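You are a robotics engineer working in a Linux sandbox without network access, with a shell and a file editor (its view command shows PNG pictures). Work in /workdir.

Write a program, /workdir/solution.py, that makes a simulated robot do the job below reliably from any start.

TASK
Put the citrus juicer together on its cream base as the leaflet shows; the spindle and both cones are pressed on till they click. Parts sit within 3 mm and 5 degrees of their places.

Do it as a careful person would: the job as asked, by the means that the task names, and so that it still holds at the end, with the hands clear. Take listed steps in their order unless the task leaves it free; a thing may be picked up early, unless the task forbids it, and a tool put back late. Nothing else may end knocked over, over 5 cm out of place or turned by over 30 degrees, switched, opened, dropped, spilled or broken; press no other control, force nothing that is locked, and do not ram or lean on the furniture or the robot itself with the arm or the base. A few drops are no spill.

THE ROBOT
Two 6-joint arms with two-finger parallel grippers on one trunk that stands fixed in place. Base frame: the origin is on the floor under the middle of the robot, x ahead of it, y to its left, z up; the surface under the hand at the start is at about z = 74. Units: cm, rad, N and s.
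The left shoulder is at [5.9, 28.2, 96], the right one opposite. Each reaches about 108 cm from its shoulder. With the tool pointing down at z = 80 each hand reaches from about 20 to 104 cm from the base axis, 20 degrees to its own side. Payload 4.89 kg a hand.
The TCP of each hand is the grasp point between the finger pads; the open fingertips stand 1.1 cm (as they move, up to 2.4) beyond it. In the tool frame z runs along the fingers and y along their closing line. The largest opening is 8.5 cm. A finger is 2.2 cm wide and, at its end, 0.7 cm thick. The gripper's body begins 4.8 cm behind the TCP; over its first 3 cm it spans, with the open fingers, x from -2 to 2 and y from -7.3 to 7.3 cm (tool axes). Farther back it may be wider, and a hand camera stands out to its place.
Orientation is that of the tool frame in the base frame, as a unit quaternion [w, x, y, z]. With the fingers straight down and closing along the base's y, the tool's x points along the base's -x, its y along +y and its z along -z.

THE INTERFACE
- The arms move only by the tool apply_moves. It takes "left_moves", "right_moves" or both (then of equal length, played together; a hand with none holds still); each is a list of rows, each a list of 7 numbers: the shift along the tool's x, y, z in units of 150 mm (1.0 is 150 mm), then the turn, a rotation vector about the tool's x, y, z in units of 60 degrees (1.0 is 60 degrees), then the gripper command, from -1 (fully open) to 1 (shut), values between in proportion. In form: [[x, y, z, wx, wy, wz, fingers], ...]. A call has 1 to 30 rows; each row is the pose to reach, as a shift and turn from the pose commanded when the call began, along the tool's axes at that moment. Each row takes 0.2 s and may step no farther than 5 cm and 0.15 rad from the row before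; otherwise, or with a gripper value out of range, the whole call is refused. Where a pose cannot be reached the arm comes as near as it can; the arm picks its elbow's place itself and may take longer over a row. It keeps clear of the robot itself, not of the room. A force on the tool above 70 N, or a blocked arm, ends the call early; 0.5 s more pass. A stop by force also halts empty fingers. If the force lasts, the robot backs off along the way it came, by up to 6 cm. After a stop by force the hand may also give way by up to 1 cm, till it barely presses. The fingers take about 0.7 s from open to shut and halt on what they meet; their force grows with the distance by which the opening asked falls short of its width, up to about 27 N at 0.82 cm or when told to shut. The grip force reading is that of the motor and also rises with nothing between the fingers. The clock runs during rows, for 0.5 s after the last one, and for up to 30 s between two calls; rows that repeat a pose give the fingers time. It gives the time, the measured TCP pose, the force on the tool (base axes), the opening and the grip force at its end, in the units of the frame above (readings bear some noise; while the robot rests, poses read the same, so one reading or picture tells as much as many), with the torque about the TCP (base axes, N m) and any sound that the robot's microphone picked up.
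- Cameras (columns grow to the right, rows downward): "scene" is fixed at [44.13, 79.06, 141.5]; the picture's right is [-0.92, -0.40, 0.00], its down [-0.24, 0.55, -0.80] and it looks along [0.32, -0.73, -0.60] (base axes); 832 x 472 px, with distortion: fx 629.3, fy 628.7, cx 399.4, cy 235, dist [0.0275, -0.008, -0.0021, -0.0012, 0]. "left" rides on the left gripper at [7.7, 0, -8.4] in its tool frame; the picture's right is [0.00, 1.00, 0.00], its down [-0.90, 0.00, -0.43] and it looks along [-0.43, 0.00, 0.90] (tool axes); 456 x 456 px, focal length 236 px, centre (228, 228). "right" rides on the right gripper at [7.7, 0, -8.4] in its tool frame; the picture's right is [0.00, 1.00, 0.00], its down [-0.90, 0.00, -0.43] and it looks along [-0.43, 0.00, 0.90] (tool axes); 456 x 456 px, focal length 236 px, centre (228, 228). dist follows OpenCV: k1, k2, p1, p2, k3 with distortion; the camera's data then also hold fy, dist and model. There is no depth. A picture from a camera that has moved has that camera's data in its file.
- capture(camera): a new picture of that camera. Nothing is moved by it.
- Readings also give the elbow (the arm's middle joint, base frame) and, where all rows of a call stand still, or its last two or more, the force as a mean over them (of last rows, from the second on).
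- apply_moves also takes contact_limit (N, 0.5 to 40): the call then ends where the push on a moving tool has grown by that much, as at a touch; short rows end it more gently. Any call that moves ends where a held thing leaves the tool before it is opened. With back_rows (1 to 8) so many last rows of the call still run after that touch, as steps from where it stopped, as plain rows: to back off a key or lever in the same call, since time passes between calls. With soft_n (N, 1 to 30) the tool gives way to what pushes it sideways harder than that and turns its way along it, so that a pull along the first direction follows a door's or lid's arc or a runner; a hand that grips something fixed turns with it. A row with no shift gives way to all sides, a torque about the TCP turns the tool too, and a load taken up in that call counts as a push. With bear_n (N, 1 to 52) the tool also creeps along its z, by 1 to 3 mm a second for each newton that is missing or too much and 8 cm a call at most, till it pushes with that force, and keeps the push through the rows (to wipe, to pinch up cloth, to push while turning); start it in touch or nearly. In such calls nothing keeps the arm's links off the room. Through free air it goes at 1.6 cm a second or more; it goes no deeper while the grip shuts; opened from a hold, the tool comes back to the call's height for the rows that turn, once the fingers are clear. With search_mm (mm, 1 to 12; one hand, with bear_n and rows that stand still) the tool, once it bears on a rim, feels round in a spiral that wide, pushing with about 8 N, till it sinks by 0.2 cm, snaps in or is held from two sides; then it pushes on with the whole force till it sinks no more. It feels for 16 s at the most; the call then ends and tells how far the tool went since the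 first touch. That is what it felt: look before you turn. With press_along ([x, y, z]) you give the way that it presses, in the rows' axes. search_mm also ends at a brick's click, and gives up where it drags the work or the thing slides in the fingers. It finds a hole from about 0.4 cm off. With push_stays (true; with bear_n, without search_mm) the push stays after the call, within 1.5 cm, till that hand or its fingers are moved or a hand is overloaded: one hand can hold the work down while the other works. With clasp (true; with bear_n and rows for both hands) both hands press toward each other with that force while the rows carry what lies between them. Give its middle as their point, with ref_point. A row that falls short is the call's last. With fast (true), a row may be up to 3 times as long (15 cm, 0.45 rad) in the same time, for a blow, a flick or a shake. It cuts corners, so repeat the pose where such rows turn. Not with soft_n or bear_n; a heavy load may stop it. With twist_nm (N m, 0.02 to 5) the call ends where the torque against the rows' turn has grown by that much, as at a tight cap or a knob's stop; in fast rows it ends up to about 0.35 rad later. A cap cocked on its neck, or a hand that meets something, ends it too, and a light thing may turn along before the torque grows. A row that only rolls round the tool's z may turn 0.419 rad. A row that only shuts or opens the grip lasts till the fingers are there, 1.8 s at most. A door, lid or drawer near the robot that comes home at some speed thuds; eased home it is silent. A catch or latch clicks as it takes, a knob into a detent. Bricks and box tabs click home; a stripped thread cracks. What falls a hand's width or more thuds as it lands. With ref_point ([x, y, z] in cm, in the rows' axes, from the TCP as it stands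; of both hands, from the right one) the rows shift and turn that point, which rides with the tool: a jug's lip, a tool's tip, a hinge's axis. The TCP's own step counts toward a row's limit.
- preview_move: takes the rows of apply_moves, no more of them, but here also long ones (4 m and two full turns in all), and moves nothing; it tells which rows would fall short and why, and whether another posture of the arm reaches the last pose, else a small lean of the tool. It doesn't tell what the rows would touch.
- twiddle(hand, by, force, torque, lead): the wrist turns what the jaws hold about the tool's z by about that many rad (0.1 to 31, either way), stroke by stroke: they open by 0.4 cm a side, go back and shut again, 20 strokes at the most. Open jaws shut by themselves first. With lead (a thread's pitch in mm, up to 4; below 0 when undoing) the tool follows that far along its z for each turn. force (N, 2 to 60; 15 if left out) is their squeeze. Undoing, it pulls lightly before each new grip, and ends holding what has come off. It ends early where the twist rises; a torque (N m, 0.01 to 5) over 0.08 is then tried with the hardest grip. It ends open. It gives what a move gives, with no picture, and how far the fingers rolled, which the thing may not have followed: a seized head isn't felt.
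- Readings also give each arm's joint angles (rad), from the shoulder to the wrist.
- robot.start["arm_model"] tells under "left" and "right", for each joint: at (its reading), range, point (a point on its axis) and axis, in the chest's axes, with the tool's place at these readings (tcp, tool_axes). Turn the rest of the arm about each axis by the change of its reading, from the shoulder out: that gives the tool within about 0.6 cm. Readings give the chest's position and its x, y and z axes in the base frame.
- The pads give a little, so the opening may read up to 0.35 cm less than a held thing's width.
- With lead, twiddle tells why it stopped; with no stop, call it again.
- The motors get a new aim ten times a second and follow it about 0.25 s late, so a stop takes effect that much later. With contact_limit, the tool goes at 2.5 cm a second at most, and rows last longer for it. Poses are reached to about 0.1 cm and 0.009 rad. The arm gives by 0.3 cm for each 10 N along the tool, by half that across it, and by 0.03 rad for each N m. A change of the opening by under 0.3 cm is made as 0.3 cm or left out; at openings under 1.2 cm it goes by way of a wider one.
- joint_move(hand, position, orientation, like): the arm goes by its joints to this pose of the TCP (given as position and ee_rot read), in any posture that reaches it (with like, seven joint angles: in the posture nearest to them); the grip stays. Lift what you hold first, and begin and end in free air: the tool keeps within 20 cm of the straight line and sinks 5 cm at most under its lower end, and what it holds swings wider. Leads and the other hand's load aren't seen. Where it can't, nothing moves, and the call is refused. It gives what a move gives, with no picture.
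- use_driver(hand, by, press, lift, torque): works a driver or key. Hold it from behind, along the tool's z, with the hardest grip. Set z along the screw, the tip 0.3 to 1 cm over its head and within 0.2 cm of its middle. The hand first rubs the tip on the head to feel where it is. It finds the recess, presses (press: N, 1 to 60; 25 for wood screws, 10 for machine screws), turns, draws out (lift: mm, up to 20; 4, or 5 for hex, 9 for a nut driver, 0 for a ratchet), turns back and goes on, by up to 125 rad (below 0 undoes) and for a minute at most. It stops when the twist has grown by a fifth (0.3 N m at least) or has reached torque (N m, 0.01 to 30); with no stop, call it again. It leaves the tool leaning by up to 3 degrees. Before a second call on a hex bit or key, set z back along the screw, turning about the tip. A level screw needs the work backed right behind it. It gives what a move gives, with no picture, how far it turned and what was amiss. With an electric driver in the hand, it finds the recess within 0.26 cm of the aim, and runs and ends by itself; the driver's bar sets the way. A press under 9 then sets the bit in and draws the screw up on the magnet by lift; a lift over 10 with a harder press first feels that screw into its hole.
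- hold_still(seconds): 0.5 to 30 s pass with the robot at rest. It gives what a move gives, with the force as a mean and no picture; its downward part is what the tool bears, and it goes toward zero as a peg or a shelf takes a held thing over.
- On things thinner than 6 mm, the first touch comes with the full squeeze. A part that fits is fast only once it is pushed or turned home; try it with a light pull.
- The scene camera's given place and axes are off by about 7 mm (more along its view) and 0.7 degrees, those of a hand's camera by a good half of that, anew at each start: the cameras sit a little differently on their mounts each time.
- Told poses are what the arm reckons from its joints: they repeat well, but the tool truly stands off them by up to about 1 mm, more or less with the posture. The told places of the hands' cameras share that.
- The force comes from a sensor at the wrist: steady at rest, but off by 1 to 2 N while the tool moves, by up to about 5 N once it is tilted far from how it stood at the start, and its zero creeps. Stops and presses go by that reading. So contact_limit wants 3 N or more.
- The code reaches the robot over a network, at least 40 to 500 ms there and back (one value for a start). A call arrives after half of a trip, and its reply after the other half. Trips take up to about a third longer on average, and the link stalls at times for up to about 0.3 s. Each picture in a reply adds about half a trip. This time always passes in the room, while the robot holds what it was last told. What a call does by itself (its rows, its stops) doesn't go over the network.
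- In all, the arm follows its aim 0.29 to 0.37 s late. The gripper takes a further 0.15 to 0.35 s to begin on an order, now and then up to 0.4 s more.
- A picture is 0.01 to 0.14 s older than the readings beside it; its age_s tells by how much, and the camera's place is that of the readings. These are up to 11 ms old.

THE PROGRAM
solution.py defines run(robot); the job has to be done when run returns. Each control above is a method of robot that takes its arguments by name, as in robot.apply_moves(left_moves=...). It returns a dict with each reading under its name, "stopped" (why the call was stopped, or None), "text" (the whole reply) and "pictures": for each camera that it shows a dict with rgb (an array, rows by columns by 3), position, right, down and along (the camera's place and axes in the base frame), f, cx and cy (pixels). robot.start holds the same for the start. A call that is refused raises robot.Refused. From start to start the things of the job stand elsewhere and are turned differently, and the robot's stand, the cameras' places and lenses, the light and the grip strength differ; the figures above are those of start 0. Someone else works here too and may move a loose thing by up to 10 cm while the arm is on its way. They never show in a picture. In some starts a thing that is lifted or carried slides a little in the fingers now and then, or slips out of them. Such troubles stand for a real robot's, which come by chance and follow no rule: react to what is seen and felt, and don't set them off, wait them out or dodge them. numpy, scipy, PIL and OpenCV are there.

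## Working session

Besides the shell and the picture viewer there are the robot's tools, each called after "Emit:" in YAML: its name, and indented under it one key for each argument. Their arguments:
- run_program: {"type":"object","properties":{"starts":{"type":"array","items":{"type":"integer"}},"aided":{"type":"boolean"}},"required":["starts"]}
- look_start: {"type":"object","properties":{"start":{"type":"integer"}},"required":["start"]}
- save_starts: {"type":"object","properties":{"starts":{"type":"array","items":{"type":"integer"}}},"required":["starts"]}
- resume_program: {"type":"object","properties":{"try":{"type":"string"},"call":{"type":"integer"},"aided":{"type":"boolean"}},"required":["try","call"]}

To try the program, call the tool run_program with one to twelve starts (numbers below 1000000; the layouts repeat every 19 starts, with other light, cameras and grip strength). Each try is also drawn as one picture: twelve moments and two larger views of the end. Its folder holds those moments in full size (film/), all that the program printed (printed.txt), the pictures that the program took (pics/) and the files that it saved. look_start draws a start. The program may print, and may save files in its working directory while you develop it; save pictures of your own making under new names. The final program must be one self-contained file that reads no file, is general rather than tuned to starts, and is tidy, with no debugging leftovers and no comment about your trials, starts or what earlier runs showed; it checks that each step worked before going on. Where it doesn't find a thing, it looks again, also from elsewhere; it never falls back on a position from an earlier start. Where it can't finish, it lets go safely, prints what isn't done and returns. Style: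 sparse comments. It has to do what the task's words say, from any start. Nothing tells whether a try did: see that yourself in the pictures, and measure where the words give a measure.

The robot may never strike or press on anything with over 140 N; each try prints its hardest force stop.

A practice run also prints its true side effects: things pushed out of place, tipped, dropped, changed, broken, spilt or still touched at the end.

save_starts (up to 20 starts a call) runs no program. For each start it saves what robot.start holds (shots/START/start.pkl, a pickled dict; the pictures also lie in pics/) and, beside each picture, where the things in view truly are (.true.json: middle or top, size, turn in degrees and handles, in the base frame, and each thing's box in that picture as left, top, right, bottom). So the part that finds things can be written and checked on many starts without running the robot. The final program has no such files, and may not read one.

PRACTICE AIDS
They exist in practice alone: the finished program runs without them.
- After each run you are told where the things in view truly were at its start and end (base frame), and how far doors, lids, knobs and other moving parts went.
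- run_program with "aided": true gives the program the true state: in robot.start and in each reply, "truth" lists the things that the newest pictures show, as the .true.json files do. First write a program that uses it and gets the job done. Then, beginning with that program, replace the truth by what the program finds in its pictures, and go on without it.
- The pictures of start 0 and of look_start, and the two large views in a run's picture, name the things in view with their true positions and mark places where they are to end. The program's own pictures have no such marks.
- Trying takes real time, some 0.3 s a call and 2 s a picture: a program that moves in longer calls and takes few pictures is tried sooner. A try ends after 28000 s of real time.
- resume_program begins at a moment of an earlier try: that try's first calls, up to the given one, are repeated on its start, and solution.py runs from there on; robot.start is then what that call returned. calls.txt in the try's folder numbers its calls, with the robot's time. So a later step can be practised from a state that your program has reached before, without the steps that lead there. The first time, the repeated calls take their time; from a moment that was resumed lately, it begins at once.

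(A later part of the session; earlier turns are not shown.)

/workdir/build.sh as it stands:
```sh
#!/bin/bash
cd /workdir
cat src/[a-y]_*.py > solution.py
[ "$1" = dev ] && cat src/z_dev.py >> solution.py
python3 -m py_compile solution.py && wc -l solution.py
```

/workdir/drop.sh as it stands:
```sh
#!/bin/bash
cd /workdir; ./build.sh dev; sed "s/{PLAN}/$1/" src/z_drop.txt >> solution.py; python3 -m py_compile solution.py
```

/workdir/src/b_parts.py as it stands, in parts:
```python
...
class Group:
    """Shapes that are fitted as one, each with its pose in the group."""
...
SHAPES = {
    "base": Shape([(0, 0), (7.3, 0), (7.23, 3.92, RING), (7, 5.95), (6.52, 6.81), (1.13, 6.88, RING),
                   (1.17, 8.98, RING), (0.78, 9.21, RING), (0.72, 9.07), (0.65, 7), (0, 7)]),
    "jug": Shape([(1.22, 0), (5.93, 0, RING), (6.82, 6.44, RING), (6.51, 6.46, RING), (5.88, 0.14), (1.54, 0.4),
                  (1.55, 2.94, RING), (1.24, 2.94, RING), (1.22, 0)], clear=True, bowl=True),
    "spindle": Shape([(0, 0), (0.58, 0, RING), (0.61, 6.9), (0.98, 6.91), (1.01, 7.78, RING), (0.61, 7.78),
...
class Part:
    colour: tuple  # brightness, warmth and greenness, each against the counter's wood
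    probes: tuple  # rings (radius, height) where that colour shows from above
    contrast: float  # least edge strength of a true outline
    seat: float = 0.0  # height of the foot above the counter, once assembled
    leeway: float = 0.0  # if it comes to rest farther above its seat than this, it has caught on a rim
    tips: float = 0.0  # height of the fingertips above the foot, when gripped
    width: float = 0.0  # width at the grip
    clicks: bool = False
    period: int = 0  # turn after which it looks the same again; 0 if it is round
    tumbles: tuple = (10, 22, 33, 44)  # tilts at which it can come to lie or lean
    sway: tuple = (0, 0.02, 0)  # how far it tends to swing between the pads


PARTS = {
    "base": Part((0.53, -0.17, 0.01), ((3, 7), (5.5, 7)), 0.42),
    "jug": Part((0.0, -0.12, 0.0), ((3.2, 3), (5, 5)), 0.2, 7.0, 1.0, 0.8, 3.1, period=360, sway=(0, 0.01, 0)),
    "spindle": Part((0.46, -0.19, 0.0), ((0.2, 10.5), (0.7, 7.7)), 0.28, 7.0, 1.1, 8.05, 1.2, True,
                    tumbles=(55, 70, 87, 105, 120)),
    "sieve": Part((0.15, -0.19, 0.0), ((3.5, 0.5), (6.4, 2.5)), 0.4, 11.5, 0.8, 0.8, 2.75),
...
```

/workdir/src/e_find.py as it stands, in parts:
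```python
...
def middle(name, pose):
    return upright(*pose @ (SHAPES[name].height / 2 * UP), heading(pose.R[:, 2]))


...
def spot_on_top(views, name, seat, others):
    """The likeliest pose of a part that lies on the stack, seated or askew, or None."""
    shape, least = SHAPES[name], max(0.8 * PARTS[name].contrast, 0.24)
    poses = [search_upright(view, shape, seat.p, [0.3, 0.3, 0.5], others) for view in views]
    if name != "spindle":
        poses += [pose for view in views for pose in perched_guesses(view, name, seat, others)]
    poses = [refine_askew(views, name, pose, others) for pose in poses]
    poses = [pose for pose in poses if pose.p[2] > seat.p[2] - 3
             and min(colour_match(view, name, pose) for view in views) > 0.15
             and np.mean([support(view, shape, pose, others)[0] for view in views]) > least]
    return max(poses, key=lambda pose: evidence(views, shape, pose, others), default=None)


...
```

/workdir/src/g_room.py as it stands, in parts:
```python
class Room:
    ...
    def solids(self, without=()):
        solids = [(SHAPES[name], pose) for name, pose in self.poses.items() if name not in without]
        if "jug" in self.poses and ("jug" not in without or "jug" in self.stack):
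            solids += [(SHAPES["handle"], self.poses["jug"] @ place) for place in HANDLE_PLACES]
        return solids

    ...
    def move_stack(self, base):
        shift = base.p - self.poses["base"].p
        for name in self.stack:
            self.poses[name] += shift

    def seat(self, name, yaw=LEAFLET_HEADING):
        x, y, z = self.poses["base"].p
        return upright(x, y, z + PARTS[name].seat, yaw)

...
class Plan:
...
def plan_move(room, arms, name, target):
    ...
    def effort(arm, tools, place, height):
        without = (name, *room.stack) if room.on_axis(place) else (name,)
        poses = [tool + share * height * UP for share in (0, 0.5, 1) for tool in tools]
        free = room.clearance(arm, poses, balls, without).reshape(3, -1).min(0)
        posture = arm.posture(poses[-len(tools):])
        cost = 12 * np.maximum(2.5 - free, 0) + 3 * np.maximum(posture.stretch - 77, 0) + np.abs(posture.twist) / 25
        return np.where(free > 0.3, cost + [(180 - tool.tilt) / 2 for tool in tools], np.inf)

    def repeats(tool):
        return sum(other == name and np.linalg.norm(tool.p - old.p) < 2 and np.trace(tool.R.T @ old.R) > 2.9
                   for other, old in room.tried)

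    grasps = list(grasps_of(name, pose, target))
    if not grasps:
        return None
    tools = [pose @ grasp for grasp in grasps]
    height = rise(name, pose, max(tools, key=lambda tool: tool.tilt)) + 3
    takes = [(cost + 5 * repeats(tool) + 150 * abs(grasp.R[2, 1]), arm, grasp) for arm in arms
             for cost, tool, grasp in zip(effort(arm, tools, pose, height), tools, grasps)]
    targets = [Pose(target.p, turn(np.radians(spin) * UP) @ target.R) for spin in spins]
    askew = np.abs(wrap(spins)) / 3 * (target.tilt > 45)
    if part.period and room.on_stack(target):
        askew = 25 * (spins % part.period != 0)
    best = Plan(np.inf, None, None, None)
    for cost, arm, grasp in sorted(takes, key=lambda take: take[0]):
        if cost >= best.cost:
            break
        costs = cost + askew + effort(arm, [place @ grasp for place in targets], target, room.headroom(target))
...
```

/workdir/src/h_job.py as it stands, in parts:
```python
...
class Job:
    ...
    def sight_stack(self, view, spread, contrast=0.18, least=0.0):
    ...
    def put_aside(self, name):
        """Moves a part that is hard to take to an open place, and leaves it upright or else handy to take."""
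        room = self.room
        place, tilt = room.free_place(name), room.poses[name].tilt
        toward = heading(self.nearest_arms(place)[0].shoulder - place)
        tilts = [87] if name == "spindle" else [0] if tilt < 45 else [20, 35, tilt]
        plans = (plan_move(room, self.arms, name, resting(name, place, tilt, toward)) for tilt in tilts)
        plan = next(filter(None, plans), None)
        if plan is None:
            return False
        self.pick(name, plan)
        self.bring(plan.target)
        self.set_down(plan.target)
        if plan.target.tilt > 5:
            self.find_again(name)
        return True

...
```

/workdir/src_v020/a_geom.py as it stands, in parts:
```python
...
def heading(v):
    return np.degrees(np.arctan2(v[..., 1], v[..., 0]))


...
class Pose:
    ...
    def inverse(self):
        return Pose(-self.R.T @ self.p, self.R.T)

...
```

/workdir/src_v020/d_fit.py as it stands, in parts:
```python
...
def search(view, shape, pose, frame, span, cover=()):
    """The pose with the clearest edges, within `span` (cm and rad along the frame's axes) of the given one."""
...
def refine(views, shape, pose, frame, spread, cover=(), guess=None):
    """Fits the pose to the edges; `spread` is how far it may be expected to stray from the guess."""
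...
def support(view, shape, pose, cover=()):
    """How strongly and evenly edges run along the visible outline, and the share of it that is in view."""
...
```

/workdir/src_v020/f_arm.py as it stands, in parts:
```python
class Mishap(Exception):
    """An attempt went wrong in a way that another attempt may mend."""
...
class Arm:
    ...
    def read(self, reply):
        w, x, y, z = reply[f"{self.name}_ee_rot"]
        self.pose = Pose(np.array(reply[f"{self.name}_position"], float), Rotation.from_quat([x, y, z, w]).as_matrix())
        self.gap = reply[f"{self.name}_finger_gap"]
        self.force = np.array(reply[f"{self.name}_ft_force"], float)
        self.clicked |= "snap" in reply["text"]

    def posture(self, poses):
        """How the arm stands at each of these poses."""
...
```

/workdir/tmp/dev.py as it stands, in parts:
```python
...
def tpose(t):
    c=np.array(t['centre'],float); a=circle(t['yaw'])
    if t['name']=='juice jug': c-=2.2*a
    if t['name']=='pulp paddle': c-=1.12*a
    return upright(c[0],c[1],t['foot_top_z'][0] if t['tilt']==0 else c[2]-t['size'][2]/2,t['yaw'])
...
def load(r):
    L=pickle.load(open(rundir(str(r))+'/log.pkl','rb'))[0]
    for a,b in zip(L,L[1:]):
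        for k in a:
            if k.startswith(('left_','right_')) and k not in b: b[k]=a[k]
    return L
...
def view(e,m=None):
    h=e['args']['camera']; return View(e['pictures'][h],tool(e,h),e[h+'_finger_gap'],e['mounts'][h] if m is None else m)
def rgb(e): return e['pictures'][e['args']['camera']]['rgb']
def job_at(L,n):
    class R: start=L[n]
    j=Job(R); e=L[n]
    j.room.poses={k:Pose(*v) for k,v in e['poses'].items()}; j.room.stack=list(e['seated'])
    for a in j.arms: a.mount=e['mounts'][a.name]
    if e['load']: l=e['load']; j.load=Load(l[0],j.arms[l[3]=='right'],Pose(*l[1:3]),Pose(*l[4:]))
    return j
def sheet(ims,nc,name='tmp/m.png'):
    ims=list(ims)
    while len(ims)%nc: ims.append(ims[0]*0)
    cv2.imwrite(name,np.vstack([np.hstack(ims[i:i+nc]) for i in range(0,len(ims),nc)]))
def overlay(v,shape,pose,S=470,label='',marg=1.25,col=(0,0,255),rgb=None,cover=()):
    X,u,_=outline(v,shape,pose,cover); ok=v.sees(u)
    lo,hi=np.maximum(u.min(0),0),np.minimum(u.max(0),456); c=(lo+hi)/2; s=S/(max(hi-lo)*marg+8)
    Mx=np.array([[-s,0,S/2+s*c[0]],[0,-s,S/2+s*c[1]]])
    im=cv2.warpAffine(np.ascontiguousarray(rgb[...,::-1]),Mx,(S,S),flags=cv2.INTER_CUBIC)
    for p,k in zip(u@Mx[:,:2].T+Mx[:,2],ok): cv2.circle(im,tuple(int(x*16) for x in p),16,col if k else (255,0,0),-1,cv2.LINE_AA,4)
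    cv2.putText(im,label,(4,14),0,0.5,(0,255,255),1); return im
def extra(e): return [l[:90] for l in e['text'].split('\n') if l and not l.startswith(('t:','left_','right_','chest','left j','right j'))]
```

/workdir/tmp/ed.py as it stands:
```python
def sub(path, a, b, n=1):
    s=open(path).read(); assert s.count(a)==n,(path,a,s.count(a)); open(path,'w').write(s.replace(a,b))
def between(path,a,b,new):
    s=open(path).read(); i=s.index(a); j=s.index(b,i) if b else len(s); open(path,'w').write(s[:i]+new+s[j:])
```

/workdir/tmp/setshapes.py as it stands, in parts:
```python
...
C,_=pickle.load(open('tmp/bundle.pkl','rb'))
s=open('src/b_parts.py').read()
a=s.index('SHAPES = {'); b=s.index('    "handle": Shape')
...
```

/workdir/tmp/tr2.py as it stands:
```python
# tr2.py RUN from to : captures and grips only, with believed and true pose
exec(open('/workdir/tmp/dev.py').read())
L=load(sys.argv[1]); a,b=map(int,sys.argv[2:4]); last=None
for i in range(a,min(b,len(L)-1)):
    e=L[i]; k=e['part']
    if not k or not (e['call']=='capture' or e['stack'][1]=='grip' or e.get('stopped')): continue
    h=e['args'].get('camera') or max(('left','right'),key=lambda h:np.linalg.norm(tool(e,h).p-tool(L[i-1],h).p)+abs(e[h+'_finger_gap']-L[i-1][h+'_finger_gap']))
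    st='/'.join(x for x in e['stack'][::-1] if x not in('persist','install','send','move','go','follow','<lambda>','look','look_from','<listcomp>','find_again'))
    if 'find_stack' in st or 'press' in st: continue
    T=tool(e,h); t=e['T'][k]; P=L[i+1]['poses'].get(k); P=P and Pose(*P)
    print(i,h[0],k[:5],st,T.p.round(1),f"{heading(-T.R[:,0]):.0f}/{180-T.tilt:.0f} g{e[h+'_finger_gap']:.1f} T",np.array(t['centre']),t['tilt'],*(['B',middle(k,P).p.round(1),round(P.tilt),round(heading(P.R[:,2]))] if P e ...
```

```bash
cd /workdir && cat > tmp/core.py <<'E'
exec(open('tmp/dev.py').read())
S={}
for r in sys.argv[1:]:
  L=load(r)
  for a,e in zip(L[20:],L[21:]):
    if a['call']=='capture' and a['stack'][1]=='put_on':
        room=job_at(L,e['n']).room; v=view(a); base=room.poses['base']; tb=tpose(a['T']['base']).p[:2]
        core=[n for n in room.stack if n=='base' or PARTS[n].clicks]
        G=Group([(SHAPES[n],base.inverse@room.poses[n]) for n in core]); cover=room.solids((*core,'lid'))
        p=refine([v],G,search(v,G,base,base,[0.4,0.4,0,0,0,0],cover),base,[0.3,0.3,0,0,0,0],cover,base)
        S.setdefault(a['part'],[]).append([np.hypot(*(base.p[:2]-tb)),np.hypot(*(p.p[:2]-tb)),np.linalg.norm(p.p-base.p),support(v,G,p,cover)[0]])
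        if r[:3]=='024' and S[a['part']][-1][0]>0.15: print(r,a['n'],a['part'],np.array(S[a['part']][-1]))
for k,v in S.items(): v=np.array(v); print(f'{k:11s}',len(v),'group,core,diff,support mean',v.mean(0),'max',v.max(0)[:3],'min',v.min(0)[3].round(2))
E
timeout 550 python3 tmp/core.py $(ls runs | grep ^021_); timeout 200 python3 tmp/core.py 024_start33 024_start35 | grep ^024
```

```text
jug         16 group,core,diff,support mean [0.08 0.08 0.   0.72] max [0.22 0.22 0.  ] min 0.59
spindle     12 group,core,diff,support mean [0.07 0.07 0.03 0.52] max [0.18 0.17 0.08] min 0.48
sieve       14 group,core,diff,support mean [0.09 0.09 0.02 0.5 ] max [0.2  0.19 0.06] min 0.45
basket      14 group,core,diff,support mean [0.1  0.1  0.02 0.59] max [0.22 0.22 0.05] min 0.55
paddle      13 group,core,diff,support mean [0.1  0.1  0.03 0.65] max [0.19 0.2  0.07] min 0.45
small cone  12 group,core,diff,support mean [0.08 0.08 0.03 0.72] max [0.21 0.21 0.07] min 0.6
large cone  12 group,core,diff,support mean [0.09 0.08 0.03 0.63] max [0.15 0.16 0.05] min 0.6
lid         12 group,core,diff,support mean [0.11 0.11 0.02 0.81] max [0.19 0.19 0.04] min 0.76
024_start33 415 paddle [0.17 0.08 0.09 0.67]
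024_start33 475 large cone [0.17 0.09 0.09 0.63]
024_start33 505 lid [0.18 0.09 0.08 0.8 ]
024_start33 572 lid [0.36 0.03 0.35 0.8 ]
024_start35 107 jug [0.26 0.27 0.   0.43]
024_start35 765 lid [0.4  0.06 0.39 0.79]
```

```bash
cd /workdir && cat > tmp/t2.py <<'E'
exec(open('tmp/ed.py').read())
H='src/h_job.py'
between(H,'    def sight_stack','    def inspect','''    def sight_stack(self, view, spread, contrast=0.18, least=0.0):
        """Finds the stack by all its parts, then its axis by those that have no play."""
        room = self.room
        pose, strength, share = room.fit_stack(view, room.stack, spread)
        if strength < contrast and (share > 0.3 or not self.load):
            raise Mishap("the base is not where it was")
        if np.linalg.norm(pose.p - room.poses["base"].p) > least:
            room.move_stack(pose)
            firm = [name for name in room.stack if name == "base" or PARTS[name].clicks]
            room.move_stack(room.fit_stack(view, firm, min(spread, 0.4))[0])

''')
between('src/g_room.py','    def stack_shape','    def move_stack','''    def fit_stack(self, view, names, spread):
        """The base's pose as these parts of the stack show it, with their edge strength and share in view."""
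        base, cover, span = self.poses["base"], self.solids((*names, "lid")), [spread, spread, 0, 0, 0, 0]
        shape = Group([(SHAPES[name], base.inverse @ self.poses[name]) for name in names])
        pose = refine([view], shape, search(view, shape, base, base, span, cover), base, span, cover, base)
        return pose, *support(view, shape, pose, cover)

''')
E
python3 tmp/t2.py; cat > tmp/core.py <<'E'
exec(open('tmp/dev.py').read())
S={}
for r in sys.argv[1:]:
  L=load(r)
  for a,e in zip(L[20:],L[21:]):
    if a['call']=='capture' and a['stack'][1]=='bring' and 'put_aside' not in a['stack'] and a['part'] in ('spindle','paddle','small cone','large cone'):
        j=job_at(L,e['n']); old=j.room.poses['base'].p.copy(); j.room.move_stack(Pose(*a['poses']['base'])); tb=tpose(a['T']['base']).p[:2]
        j.sight_stack(view(a),0.3); new=j.room.poses['base'].p
        S.setdefault(a['part'],[]).append([np.hypot(*(old[:2]-tb)),np.hypot(*(new[:2]-tb)),np.linalg.norm(old-new)])
for k,v in S.items(): v=np.array(v); print(f'{k:11s}',len(v),'old,new,diff mean',v.mean(0),'max',v.max(0))
E
timeout 550 python3 tmp/core.py $(ls runs | grep ^021_); python3 tmp/tr2.py 024_start33 60 290 | grep -v "find\b\|find_stack\|find/" | cut -c1-150 | grep "STOP\|examine" | head -20
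```

```text
spindle     12 old,new,diff mean [0.08 0.07 0.03] max [0.17 0.16 0.09]
paddle      12 old,new,diff mean [0.11 0.1  0.03] max [0.2  0.21 0.06]
small cone  12 old,new,diff mean [0.09 0.08 0.03] max [0.2  0.21 0.07]
large cone  12 old,new,diff mean [0.1  0.09 0.03] max [0.15 0.16 0.05]
98 l jug put_on/pick [80.1 12.  82.4] 13/13 g4.9 T [80.6 14.2 79.8] 37 STOP
167 l jug put_on/lower [69.5  4.7 84.3] 41/1 g3.2 T [69.5  2.5 84.3] 0 B [69.6  4.7 84.2] 0 0 STOP
190 l spind put_on/lower [69.7  4.7 91.6] -20/0 g1.1 T [69.5  4.7 86.6] 0 B [69.6  4.6 95.3] 0 144 STOP
276 l sieve free_hands/set_down/lower [71.8  6.1 94.4] 32/21 g2.7 T [70.8  5.5 92.3] 34 B [70.8  5.5 92. ] 47 32 STOP
```

```bash
cd /workdir && python3 tmp/tr2.py 024_start33 245 300 | grep -v "find_stack\|find\b" | cut -c1-150 | head -14; echo; python3 tmp/tr2.py 024_start35 60 215 | grep -v "find_stack" | cut -c1-150 | grep "STOP\|sight" | head -16; cat > tmp/t1.py <<'E'
exec(open('tmp/dev.py').read())
ims=[]
for s,n0 in ((28,0),(32,0),(33,0),(35,0)):
  L=load(f'024_start{s}'); c=[e for e in L if e['call']=='capture' and 'find_stack' in e['stack']][1:3]
  k=next((e for e in L[c[1]['n']:] if e['stack'][:2]==['send','grip'] and 'pick' in e['stack']),None)
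  p=k and Pose(*k['poses']['jug']); print(s,c[0]['T']['jug']['centre'],c[0]['T']['jug']['tilt'],k and (k['n'],k['part'],middle('jug',p).p,p.tilt,heading(p.R[:,2]),heading(p.R[:,0])))
  for e in c:
    ims.append(overlay(view(e),SHAPES['jug'],p,S=380,marg=1.8,rgb=rgb(e),label=str(s)) if p else cv2.resize(rgb(e)[::-1,::-1,::-1].copy(),(380,380)))
sheet(ims[:8],4)
E
timeout 300 python3 tmp/t1.py
```

```text
255 l sieve put_on/put_aside/pick/grip [ 69.6   4.7 101.9] 39/0 g4.5 T [70.7  5.5 92. ] 47 B [70.8  5.5 92. ] 47 32 
258 l sieve put_on/put_aside/pick/sight [ 71.7   6.  104.7] 32/22 g4.5 T [70.7  5.5 92. ] 47 B [70.8  5.5 92. ] 47 32 
260 l sieve put_on/put_aside/pick/sight [ 71.7   6.1 101.7] 32/22 g4.5 T [70.7  5.5 92. ] 47 B [70.8  5.5 92. ] 47 32 
263 l sieve put_on/put_aside/pick/sight [71.8  6.1 94. ] 32/22 g4.5 T [70.7  5.5 92. ] 47 B [70.8  5.5 92. ] 47 32 
264 l sieve put_on/put_aside/pick/grip [71.8  6.1 94. ] 32/22 g2.8 T [70.7  5.5 92. ] 47 B [70.8  5.5 92. ] 47 32 
268 l sieve put_on/put_aside/bring/bring [76.5 39.5 81.9] 7/5 g2.8 T [76.2 39.5 79.5] 20 B [76.3 39.6 79.6] 20 8 
271 l sieve free_hands/grip [76.4 39.5 78.4] 7/6 g2.7 T [76.3 39.5 76. ] 7 B [76.3 39.6 76.1] 20 8 
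276 l sieve free_hands/set_down/lower [71.8  6.1 94.4] 32/21 g2.7 T [70.8  5.5 92.3] 34 B [70.8  5.5 92. ] 47 32 STOP
277 l sieve free_hands/set_down/release/grip [71.8  6.1 94.4] 32/21 g4.2 T [70.8  5.6 92. ] 47 B [70.8  5.5 92. ] 47 32 
288 l sieve put_on/put_aside/pick/grip [ 69.6   4.7 102. ] -30/0 g4.6 T [70.8  5.6 92. ] 47 B [70.9  5.6 92. ] 47 35 
291 l sieve put_on/put_aside/pick/sight [ 71.6   6.  104.6] 35/2 g4.6 T [70.8  5.6 92. ] 47 B [70.9  5.6 92. ] 47 35 
293 l sieve put_on/put_aside/pick/sight [ 71.5   6.  101.5] 35/2 g4.6 T [70.8  5.6 92. ] 47 B [70.9  5.6 92. ] 47 35 
296 l sieve put_on/put_aside/pick/sight [71.5  6.1 94.2] 35/3 g4.6 T [70.8  5.6 92. ] 47 B [70.9  5.6 92. ] 47 35 
297 l sieve put_on/put_aside/pick/grip [71.5  6.  94.2] 35/3 g2.7 T [70.8  5.6 92. ] 47 B [70.9  5.6 92. ] 47 35 

60 l small make_handy/put_aside/set_down/lower [60.4 -3.2 76.8] -24/14 g4.4 T [60.  -3.1 75.9] 0 B [60.  -3.  75.9] 0 0 STOP
71 l jug put_on/pick/sight [94.8 35.6 87.3] 8/5 g5.0 T [94.9 37.8 77.2] 0 B [94.8 35.6 77.3] 0 0 
73 l jug put_on/pick/sight [94.6 35.5 84.5] 8/5 g5.0 T [94.9 37.8 77.2] 0 B [94.8 35.7 77.3] 0 0 
76 l jug put_on/pick/sight [94.6 35.7 77.3] 8/5 g5.0 T [94.9 37.8 77.2] 0 B [94.8 35.7 77.3] 0 0 
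112 l jug put_on/pick/sight [87.5 11.2 93.9] 39/2 g4.9 T [88.1 13.3 79.3] 38 B [87.9 11.5 80.5] 38 38 
114 l jug put_on/pick/sight [87.3 11.  91. ] 39/3 g4.9 T [88.1 13.3 79.3] 38 B [88.  11.5 80.4] 38 37 
116 l jug put_on/pick [87.6 11.2 83.1] 39/4 g4.9 T [88.2 13.3 79.3] 38 STOP
138 l jug put_on/pick/sight [86.2 11.6 94.4] -141/2 g4.9 T [86.6 13.9 79.4] 41 B [86.7 12.1 80.4] 41 41 
140 l jug put_on/pick/sight [86.2 11.7 91.1] -140/2 g4.9 T [86.6 13.9 79.4] 41 B [86.8 12.  80.5] 41 41 
142 l jug put_on/pick [86.3 11.6 83.7] -140/1 g4.9 T [86.7 13.9 79.4] 41 STOP
180 l jug put_on/pick/sight [86.3 12.3 94.9] 29/19 g4.9 T [86.6 14.1 79.4] 40 B [86.7 12.2 80.8] 41 44 
182 l jug put_on/pick/sight [86.3 12.2 92.1] 28/19 g4.9 T [86.6 14.1 79.4] 40 B [86.7 12.2 80.9] 41 43 
184 l jug put_on/pick [86.4 12.1 87.7] 27/19 g4.9 T [87.5 14.5 79.4] 38 STOP
209 l jug put_on/pick/sight [87.  12.6 93.5] -157/18 g4.9 T [87.4 14.6 79.3] 37 B [87.3 12.7 80.3] 37 38 
211 l jug put_on/pick/sight [87.  12.6 90.4] -157/19 g4.9 T [87.4 14.6 79.3] 37 B [87.3 12.7 80.3] 37 38 
214 l jug put_on/pick/sight [87.  12.6 80.7] -156/19 g4.9 T [87.4 14.6 79.3] 37 B [87.3 12.8 80.3] 37 39 
28 [84.7, 24.7, 79.2] 85 (94, 'jug', array([80.36,  9.78, 81.13]), np.float64(26.811957305342997), np.float64(111.46127184493794), np.float64(-91.5686715825029))
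32 [78.4, 11.2, 79.9] 51 None
33 [80.5, 14.1, 79.9] 38 (91, 'jug', array([80.29, 12.1 , 80.53]), np.float64(36.44617234655432), np.float64(15.283203895634898), np.float64(0.2995253008155845))
35 [88.1, 13.3, 79.3] 38 (108, 'jug', array([87.87, 11.48, 80.51]), np.float64(37.119157385149514), np.float64(38.033132501048044), np.float64(85.54896676663915))
```

View /workdir/tmp/m.png

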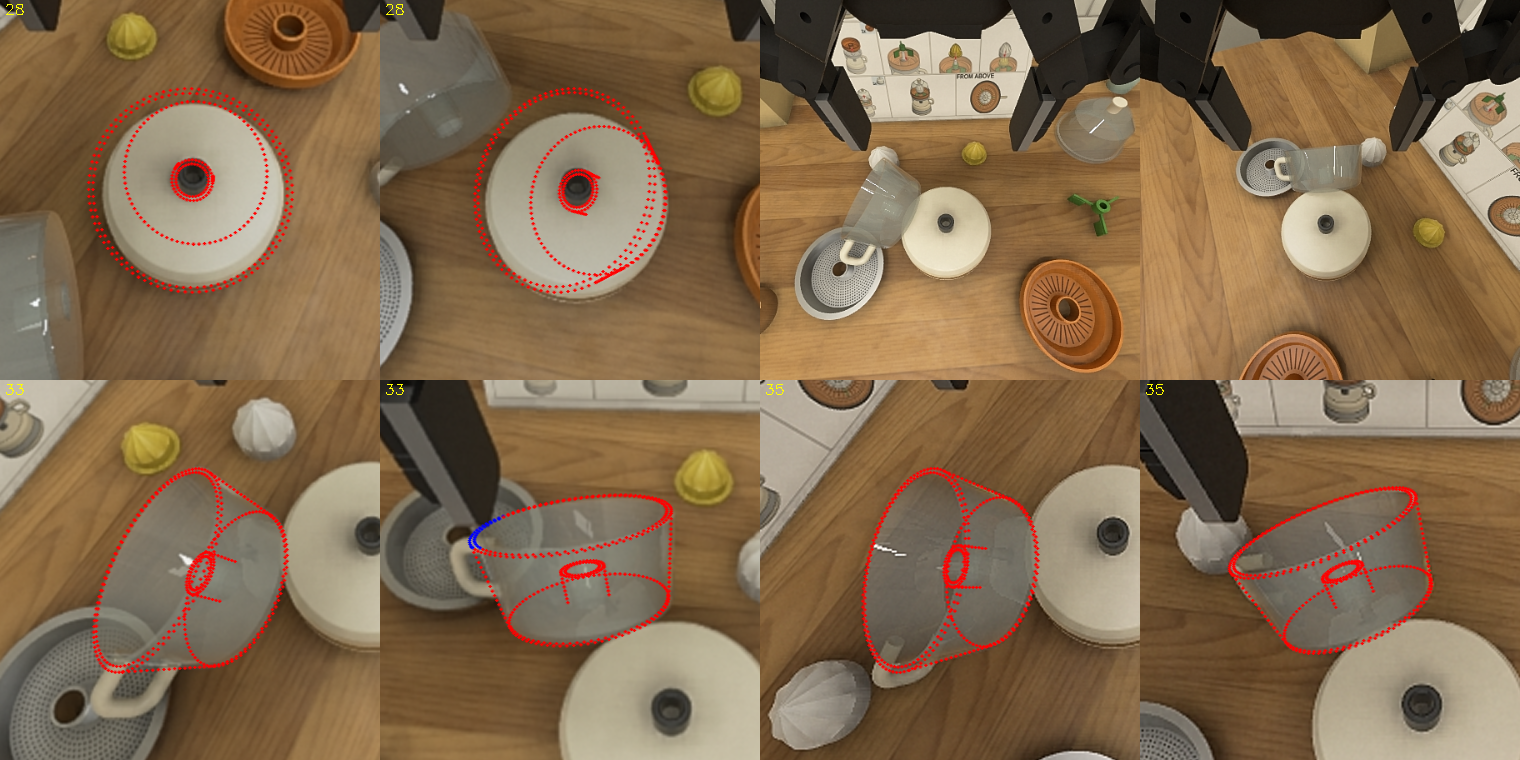

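```bash
cd /workdir && cat > tmp/t2.py <<'E'
exec(open('tmp/ed.py').read())
H='src/h_job.py'; G='src/g_room.py'
sub(H,'tilts = [87] if name == "spindle" else [0] if tilt < 45 else [20, 35, tilt]','tilts = [87] if name == "spindle" else [0, 20, 35, tilt]')
sub(G,'cost + [(180 - tool.tilt) / 2 for tool in tools]','cost + [(180 - tool.tilt) / 3 for tool in tools]')
sub(G,'''    takes = [(cost + 5 * repeats(tool) + 150 * abs(grasp.R[2, 1]), arm, grasp) for arm in arms
             for cost, tool, grasp in zip(effort(arm, tools, pose, height), tools, grasps)]
''','''    awkward = [(180 - grasp.tilt) / 3 + 150 * abs(grasp.R[2, 1]) + 5 * repeats(pose @ grasp) for grasp in grasps]
    takes = [(cost, arm, grasp) for arm in arms
             for cost, grasp in zip(effort(arm, tools, pose, height) + awkward, grasps)]
''')
sub('src/e_find.py','pose.p[2] > seat.p[2] - 3','pose.p[2] > seat.p[2] - 2')
sub('src/b_parts.py','tumbles: tuple = (10, 22, 33, 44)','tumbles: tuple = (10, 22, 35, 48)')
E
python3 tmp/t2.py; grep -n "def grasps_of" -A18 src/g_room.py | tail -12
```

```text
151-    for tips, yaw, lean, skew in product(heights, yaws, range(-150, 151, 5) if lying else range(-45, 46, 5), skews):
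152-        axes, angle = pointing(yaw, lean), np.radians(lean)
153-        height = tips + 1.1 * abs(np.sin(angle)) + 0.8 * max(np.cos(angle), 0)
154-        tool = pose @ Pose(height * UP - (fingertip(part.width) - 0.8) * axes[:, 2], axes)
155-        tool = shifted(tool, middle(name, pose), np.r_[0, 0, 0, skew * UP])
156-        grasp = pose.inverse @ (tool + max(TABLE + 0.2 - (tool @ pads)[:, 2].min(), 0) * UP)
157-        if tool.tilt > 114 and (target @ grasp).tilt > 114:
158-            yield grasp
159-
160-
161-def rise(name, pose, tool):
162-    """How far the hand has to rise for its fingertips to be clear of the part."""
```

```bash
cd /workdir && ./drop.sh "{'spindle':((0.5,1.6),6),'sieve':((1.85,2.0),3),'small cone':((1.6,2.0),3),'large cone':((1.6,2.0),3)}"
```

```text
1410 solution.py
```

Emit:
run_program:
  starts: [33,35,37,40]
  aided: true

```text
start 33: the program ran to its end; ended at 759 s after 389 calls; force stops 0; side effects: none; picture: runs/025_start33/film.png
truly, at the start (base frame, cm): juicer base middle [69.6, 4.7, 78.6], turned -179.0 degrees; juice jug middle [87.4, 43.5, 77.2], turned 102.0 degrees; fine sieve middle [84.1, 22.8, 75.2], turned -110.0 degrees; pulp basket middle [65.9, -16.4, 75.7], turned 3.0 degrees; pulp paddle middle [63.6, -31.9, 75.6], turned 37.0 degrees; dome lid middle [91.0, -18.2, 79.0], turned -85.0 degrees; drive spindle middle [62.4, 26.9, 80.0], turned -103.0 degrees; small cone middle [94.3, 3.9, 75.8], turned 99.0 degrees; large cone middle [84.8, -2.5, 76.8], turned -91.0 degrees; spindle block middle [62.4, 26.9, 75.7], turned -103.0 degrees
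truly, at the end (base frame, cm): juicer base middle [69.6, 4.7, 78.6], turned -179.0 degrees; juice jug middle [69.5, 2.5, 84.2], turned -92.0 degrees; fine sieve middle [69.5, 4.6, 86.7], turned -112.0 degrees; pulp basket middle [69.5, 4.7, 88.0], turned 23.0 degrees; pulp paddle middle [70.4, 5.3, 88.7], turned 33.0 degrees; dome lid middle [69.6, 4.8, 93.9], turned -65.0 degrees; large cone middle [69.6, 4.7, 93.4], turned -91.0 degrees; spindle block middle [62.4, 27.0, 75.7], turned -103.0 degrees
spindle: dev drop
sieve: dev drop
small cone: dev drop
small cone: it cannot be taken from where it is
large cone: dev drop

start 35: the program ran to its end; ended at 1804 s after 736 calls; force stops 0; side effects: none; picture: runs/025_start35/film.png
truly, at the start (base frame, cm): juicer base middle [77.9, 4.1, 78.6], turned -87.0 degrees; juice jug middle [94.9, 37.8, 77.2], turned 87.0 degrees; fine sieve middle [70.4, 24.0, 75.2], turned 177.0 degrees; pulp basket middle [74.9, -15.8, 75.7], turned -100.0 degrees; pulp paddle middle [76.7, -34.3, 75.6], turned 153.0 degrees; dome lid middle [99.4, -23.5, 79.0], turned -73.0 degrees; drive spindle middle [75.9, 38.1, 80.0], turned -92.0 degrees; small cone middle [92.1, 1.5, 75.8], turned -18.0 degrees; large cone middle [92.0, 23.0, 76.8], turned -87.0 degrees; spindle block middle [75.9, 38.1, 75.7], turned -92.0 degrees
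truly, at the end (base frame, cm): juicer base middle [77.9, 4.1, 78.6], turned -87.0 degrees; juice jug middle [77.8, 1.9, 84.2], turned -91.0 degrees; fine sieve middle [77.7, 4.1, 86.7], turned 175.0 degrees; pulp basket middle [77.6, 4.1, 88.0], turned -90.0 degrees; pulp paddle middle [76.9, 4.7, 88.7], turned 149.0 degrees; dome lid middle [99.4, -23.5, 79.0], turned -73.0 degrees; small cone middle [77.9, 4.1, 92.2], turned -39.0 degrees; large cone middle [65.3, 18.6, 76.3], turned 150.0 degrees
spindle: dev drop
sieve: dev drop
small cone: dev drop
small cone: it is not where it was
small cone: it cannot be taken from where it is
small cone: it is not where it was
large cone: dev drop
large cone: the arm fell short
large cone: the arm fell short
large cone: the arm fell short
large cone: the arm fell short
large cone: the arm fell short
large cone: the arm fell short
large cone: the arm fell short
large cone: the arm fell short
large cone: the arm fell short
large cone: the arm fell short
large cone: the arm fell short
large cone: the arm fell short
Stopped: the large cone would not go on. Not put on: large cone, lid.

start 37: the program ran to its end; ended at 1162 s after 425 calls; force stops 0; side effects: none; picture: runs/025_start37/film.png
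truly, at the start (base frame, cm): juicer base middle [68.3, 5.1, 78.6], turned -91.0 degrees; juice jug middle [73.7, 48.5, 77.2], turned -4.0 degrees; fine sieve middle [70.5, 23.0, 75.2], turned -76.0 degrees; pulp basket middle [59.9, -12.6, 75.7], turned 8.0 degrees; pulp paddle middle [52.7, -30.6, 75.6], turned 179.0 degrees; dome lid middle [80.4, -32.0, 79.0], turned -22.0 degrees; drive spindle middle [57.1, 31.2, 80.0], turned -92.0 degrees; small cone middle [81.7, 5.8, 75.8], turned -105.0 degrees; large cone middle [88.5, 18.0, 76.8], turned 112.0 degrees; spindle block middle [57.1, 31.2, 75.7], turned -92.0 degrees
truly, at the end (base frame, cm): juicer base middle [68.3, 5.1, 78.6], turned -91.0 degrees; juice jug middle [68.4, 2.9, 84.2], turned -90.0 degrees; fine sieve middle [68.5, 5.1, 86.7], turned -76.0 degrees; pulp basket middle [68.6, 5.1, 88.0], turned 26.0 degrees; pulp paddle middle [67.2, 5.6, 88.7], turned 155.0 degrees; dome lid middle [80.4, -32.0, 79.0], turned -22.0 degrees; drive spindle middle [68.3, 5.1, 86.5], turned -166.0 degrees; small cone middle [72.1, 4.8, 89.0], turned -114.0 degrees; large cone middle [88.5, 18.0, 76.8], turned 112.0 degrees; spindle block middle [57.1, 31.2, 75.7], turned -92.0 degrees
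spindle: dev drop
sieve: dev drop
small cone: it is not where it was
small cone: dev drop
small cone: it is not where it was
small cone: the grip missed
small cone: the grip missed
small cone: it cannot be taken from where it is
small cone: the grip missed
small cone: it cannot be taken from where it is
small cone: it cannot be taken from where it is
small cone: it cannot be taken from where it is
small cone: it cannot be taken from where it is
small cone: it cannot be taken from where it is
small cone: it cannot be taken from where it is
small cone: it cannot be taken from where it is
Stopped: the small cone would not go on. Not put on: small cone, large cone, lid.

start 40: the program ran to its end; ended at 1352 s after 553 calls; force stops 0; side effects: none; picture: runs/025_start40/film.png
truly, at the start (base frame, cm): juicer base middle [71.1, -4.4, 78.6], turned -161.0 degrees; juice jug middle [88.2, 37.8, 77.2], turned 74.0 degrees; fine sieve middle [77.1, 17.3, 75.2], turned -95.0 degrees; pulp basket middle [54.7, -27.1, 75.7], turned 166.0 degrees; pulp paddle middle [75.0, -28.4, 75.6], turned -144.0 degrees; dome lid middle [91.0, -16.9, 79.0], turned -11.0 degrees; drive spindle middle [62.6, 19.9, 80.0], turned -93.0 degrees; small cone middle [93.0, 18.9, 75.8], turned 0.0 degrees; large cone middle [91.3, -0.5, 76.8], turned -149.0 degrees; spindle block middle [62.6, 19.9, 75.7], turned -93.0 degrees
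truly, at the end (base frame, cm): juicer base middle [71.1, -4.4, 78.6], turned -161.0 degrees; juice jug middle [71.0, -6.6, 84.2], turned -91.0 degrees; fine sieve middle [71.0, -4.4, 86.7], turned -106.0 degrees; pulp basket middle [71.1, -4.4, 88.0], turned -174.0 degrees; pulp paddle middle [71.0, -5.5, 88.7], turned -90.0 degrees; dome lid middle [75.5, -30.0, 79.0], turned -22.0 degrees; small cone middle [71.1, -4.4, 92.2], turned 75.0 degrees; large cone middle [82.8, -2.7, 76.3], turned -32.0 degrees
spindle: dev drop
sieve: dev drop
small cone: dev drop
large cone: dev drop
large cone: it cannot be taken from where it is
large cone: it cannot be taken from where it is
large cone: it cannot be taken from where it is
large cone: it cannot be taken from where it is
large cone: it cannot be taken from where it is
large cone: it cannot be taken from where it is
large cone: it cannot be taken from where it is
large cone: it cannot be taken from where it is
large cone: it cannot be taken from where it is
large cone: it cannot be taken from where it is
large cone: it cannot be taken from where it is
large cone: it cannot be taken from where it is
Stopped: the large cone would not go on. Not put on: large cone, lid.
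```

```bash
cd /workdir && cat > tmp/t1.py <<'E'
exec(open('tmp/dev.py').read())
L=load('025_start35')
k=0
for e in L:
    if e['part']=='large cone' and 'put_on' in e['stack'] and e['call']!='capture' and any('short' in x or 'reach' in x or 'near' in x for x in extra(e)):
        h='left' if e['left_position'][1]<45 else 'right'; t=tool(e,h); j=job_at(L,e['n']); a=j.arms[h=='right']; P=a.posture([t])
        print(e['n'],h,'/'.join(e['stack'][::-1][2:-3]),t.p,round(heading(t.R[:,2])),round(180-t.tilt),'stretch',P.stretch,'twist',P.twist,e[h+'_joint angles'],[l[:170] for l in e['text'].split('\n') if 'short' in l or 'reach' in l][:1]); k+=1
        if k>3: break
print(L[-1]['T']['large cone'])
L=load('025_start40'); j=job_at(L,len(L)-1); r=j.room; p=r.poses['large cone']; print(middle('large cone',p).p,p.tilt,heading(p.R[:,2]))
L=load('025_start37'); j=job_at(L,len(L)-1); r=j.room; p=r.poses['small cone']; print(middle('small cone',p).p,p.tilt,heading(p.R[:,2]),L[-1]['T']['small cone'])
e=[e for e in L if e['call']=='capture'][-1]; ims=[overlay(view(e),SHAPES['small cone'],p,S=380,marg=3,rgb=rgb(e))]
L=load('025_start40'); e=[e for e in L if e['call']=='capture'][-1]; ims+=[overlay(view(e),SHAPES['large cone'],job_at(L,len(L)-1).room.poses['large cone'],S=380,marg=4,rgb=rgb(e))]
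sheet(ims,2)
E
timeout 300 python3 tmp/t1.py
```

```text
465 right put_on/pick/travel/follow [ 64.61  17.28 106.07] -19 65 stretch [68.7] twist [128.85] [0.874, 0.812, 0.0, 1.145, 2.606, 2.567, -2.244] ["right hand out of reach, approached as far as the arm can: row 15 (row 15: the arm would meet the robot's body; short by 1.4 cm and 0.07 rad)"]
488 right put_on/pick/travel/follow [ 64.79  17.1  106.02] -19 64 stretch [68.67] twist [128.75] [0.871, 0.81, 0.0, 1.147, 2.606, 2.564, -2.244] ["right hand out of reach, approached as far as the arm can: row 15 (row 15: the arm would meet the robot's body; short by 1.6 cm and 0.07 rad)"]
515 right put_on/pick/travel/follow [ 64.58  17.08 105.93] -19 64 stretch [68.54] twist [127.98] [0.873, 0.81, 0.0, 1.152, 2.609, 2.569, -2.231] ["right hand out of reach, approached as far as the arm can: row 15 (row 15: the arm would meet the robot's body; short by 1.7 cm and 0.07 rad)"]
538 right put_on/pick/travel/follow [ 64.61  17.31 105.79] -18 64 stretch [68.65] twist [129.1] [0.874, 0.813, 0.0, 1.148, 2.609, 2.567, -2.25] ["right hand out of reach, approached as far as the arm can: row 15 (row 15: the arm would meet the robot's body; short by 1.4 cm and 0.07 rad)"]
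{'name': 'large cone', 'centre': [65.3, 18.6, 76.3], 'size': [5.6, 5.6, 5.6], 'yaw': 150.0, 'tilt': 125, 'foot_top_z': [72.1, 80.4]}
[82.73 -2.59 76.15] 127.3316573064792 22.32281374881716
[72.16  4.82 89.  ] 145.42979767212884 -129.88458432901518 {'name': 'small cone', 'centre': [72.1, 4.8, 89.0], 'size': [5.2, 5.2, 3.7], 'yaw': -114.0, 'tilt': 145, 'foot_top_z': [85.7, 92.3]}
```

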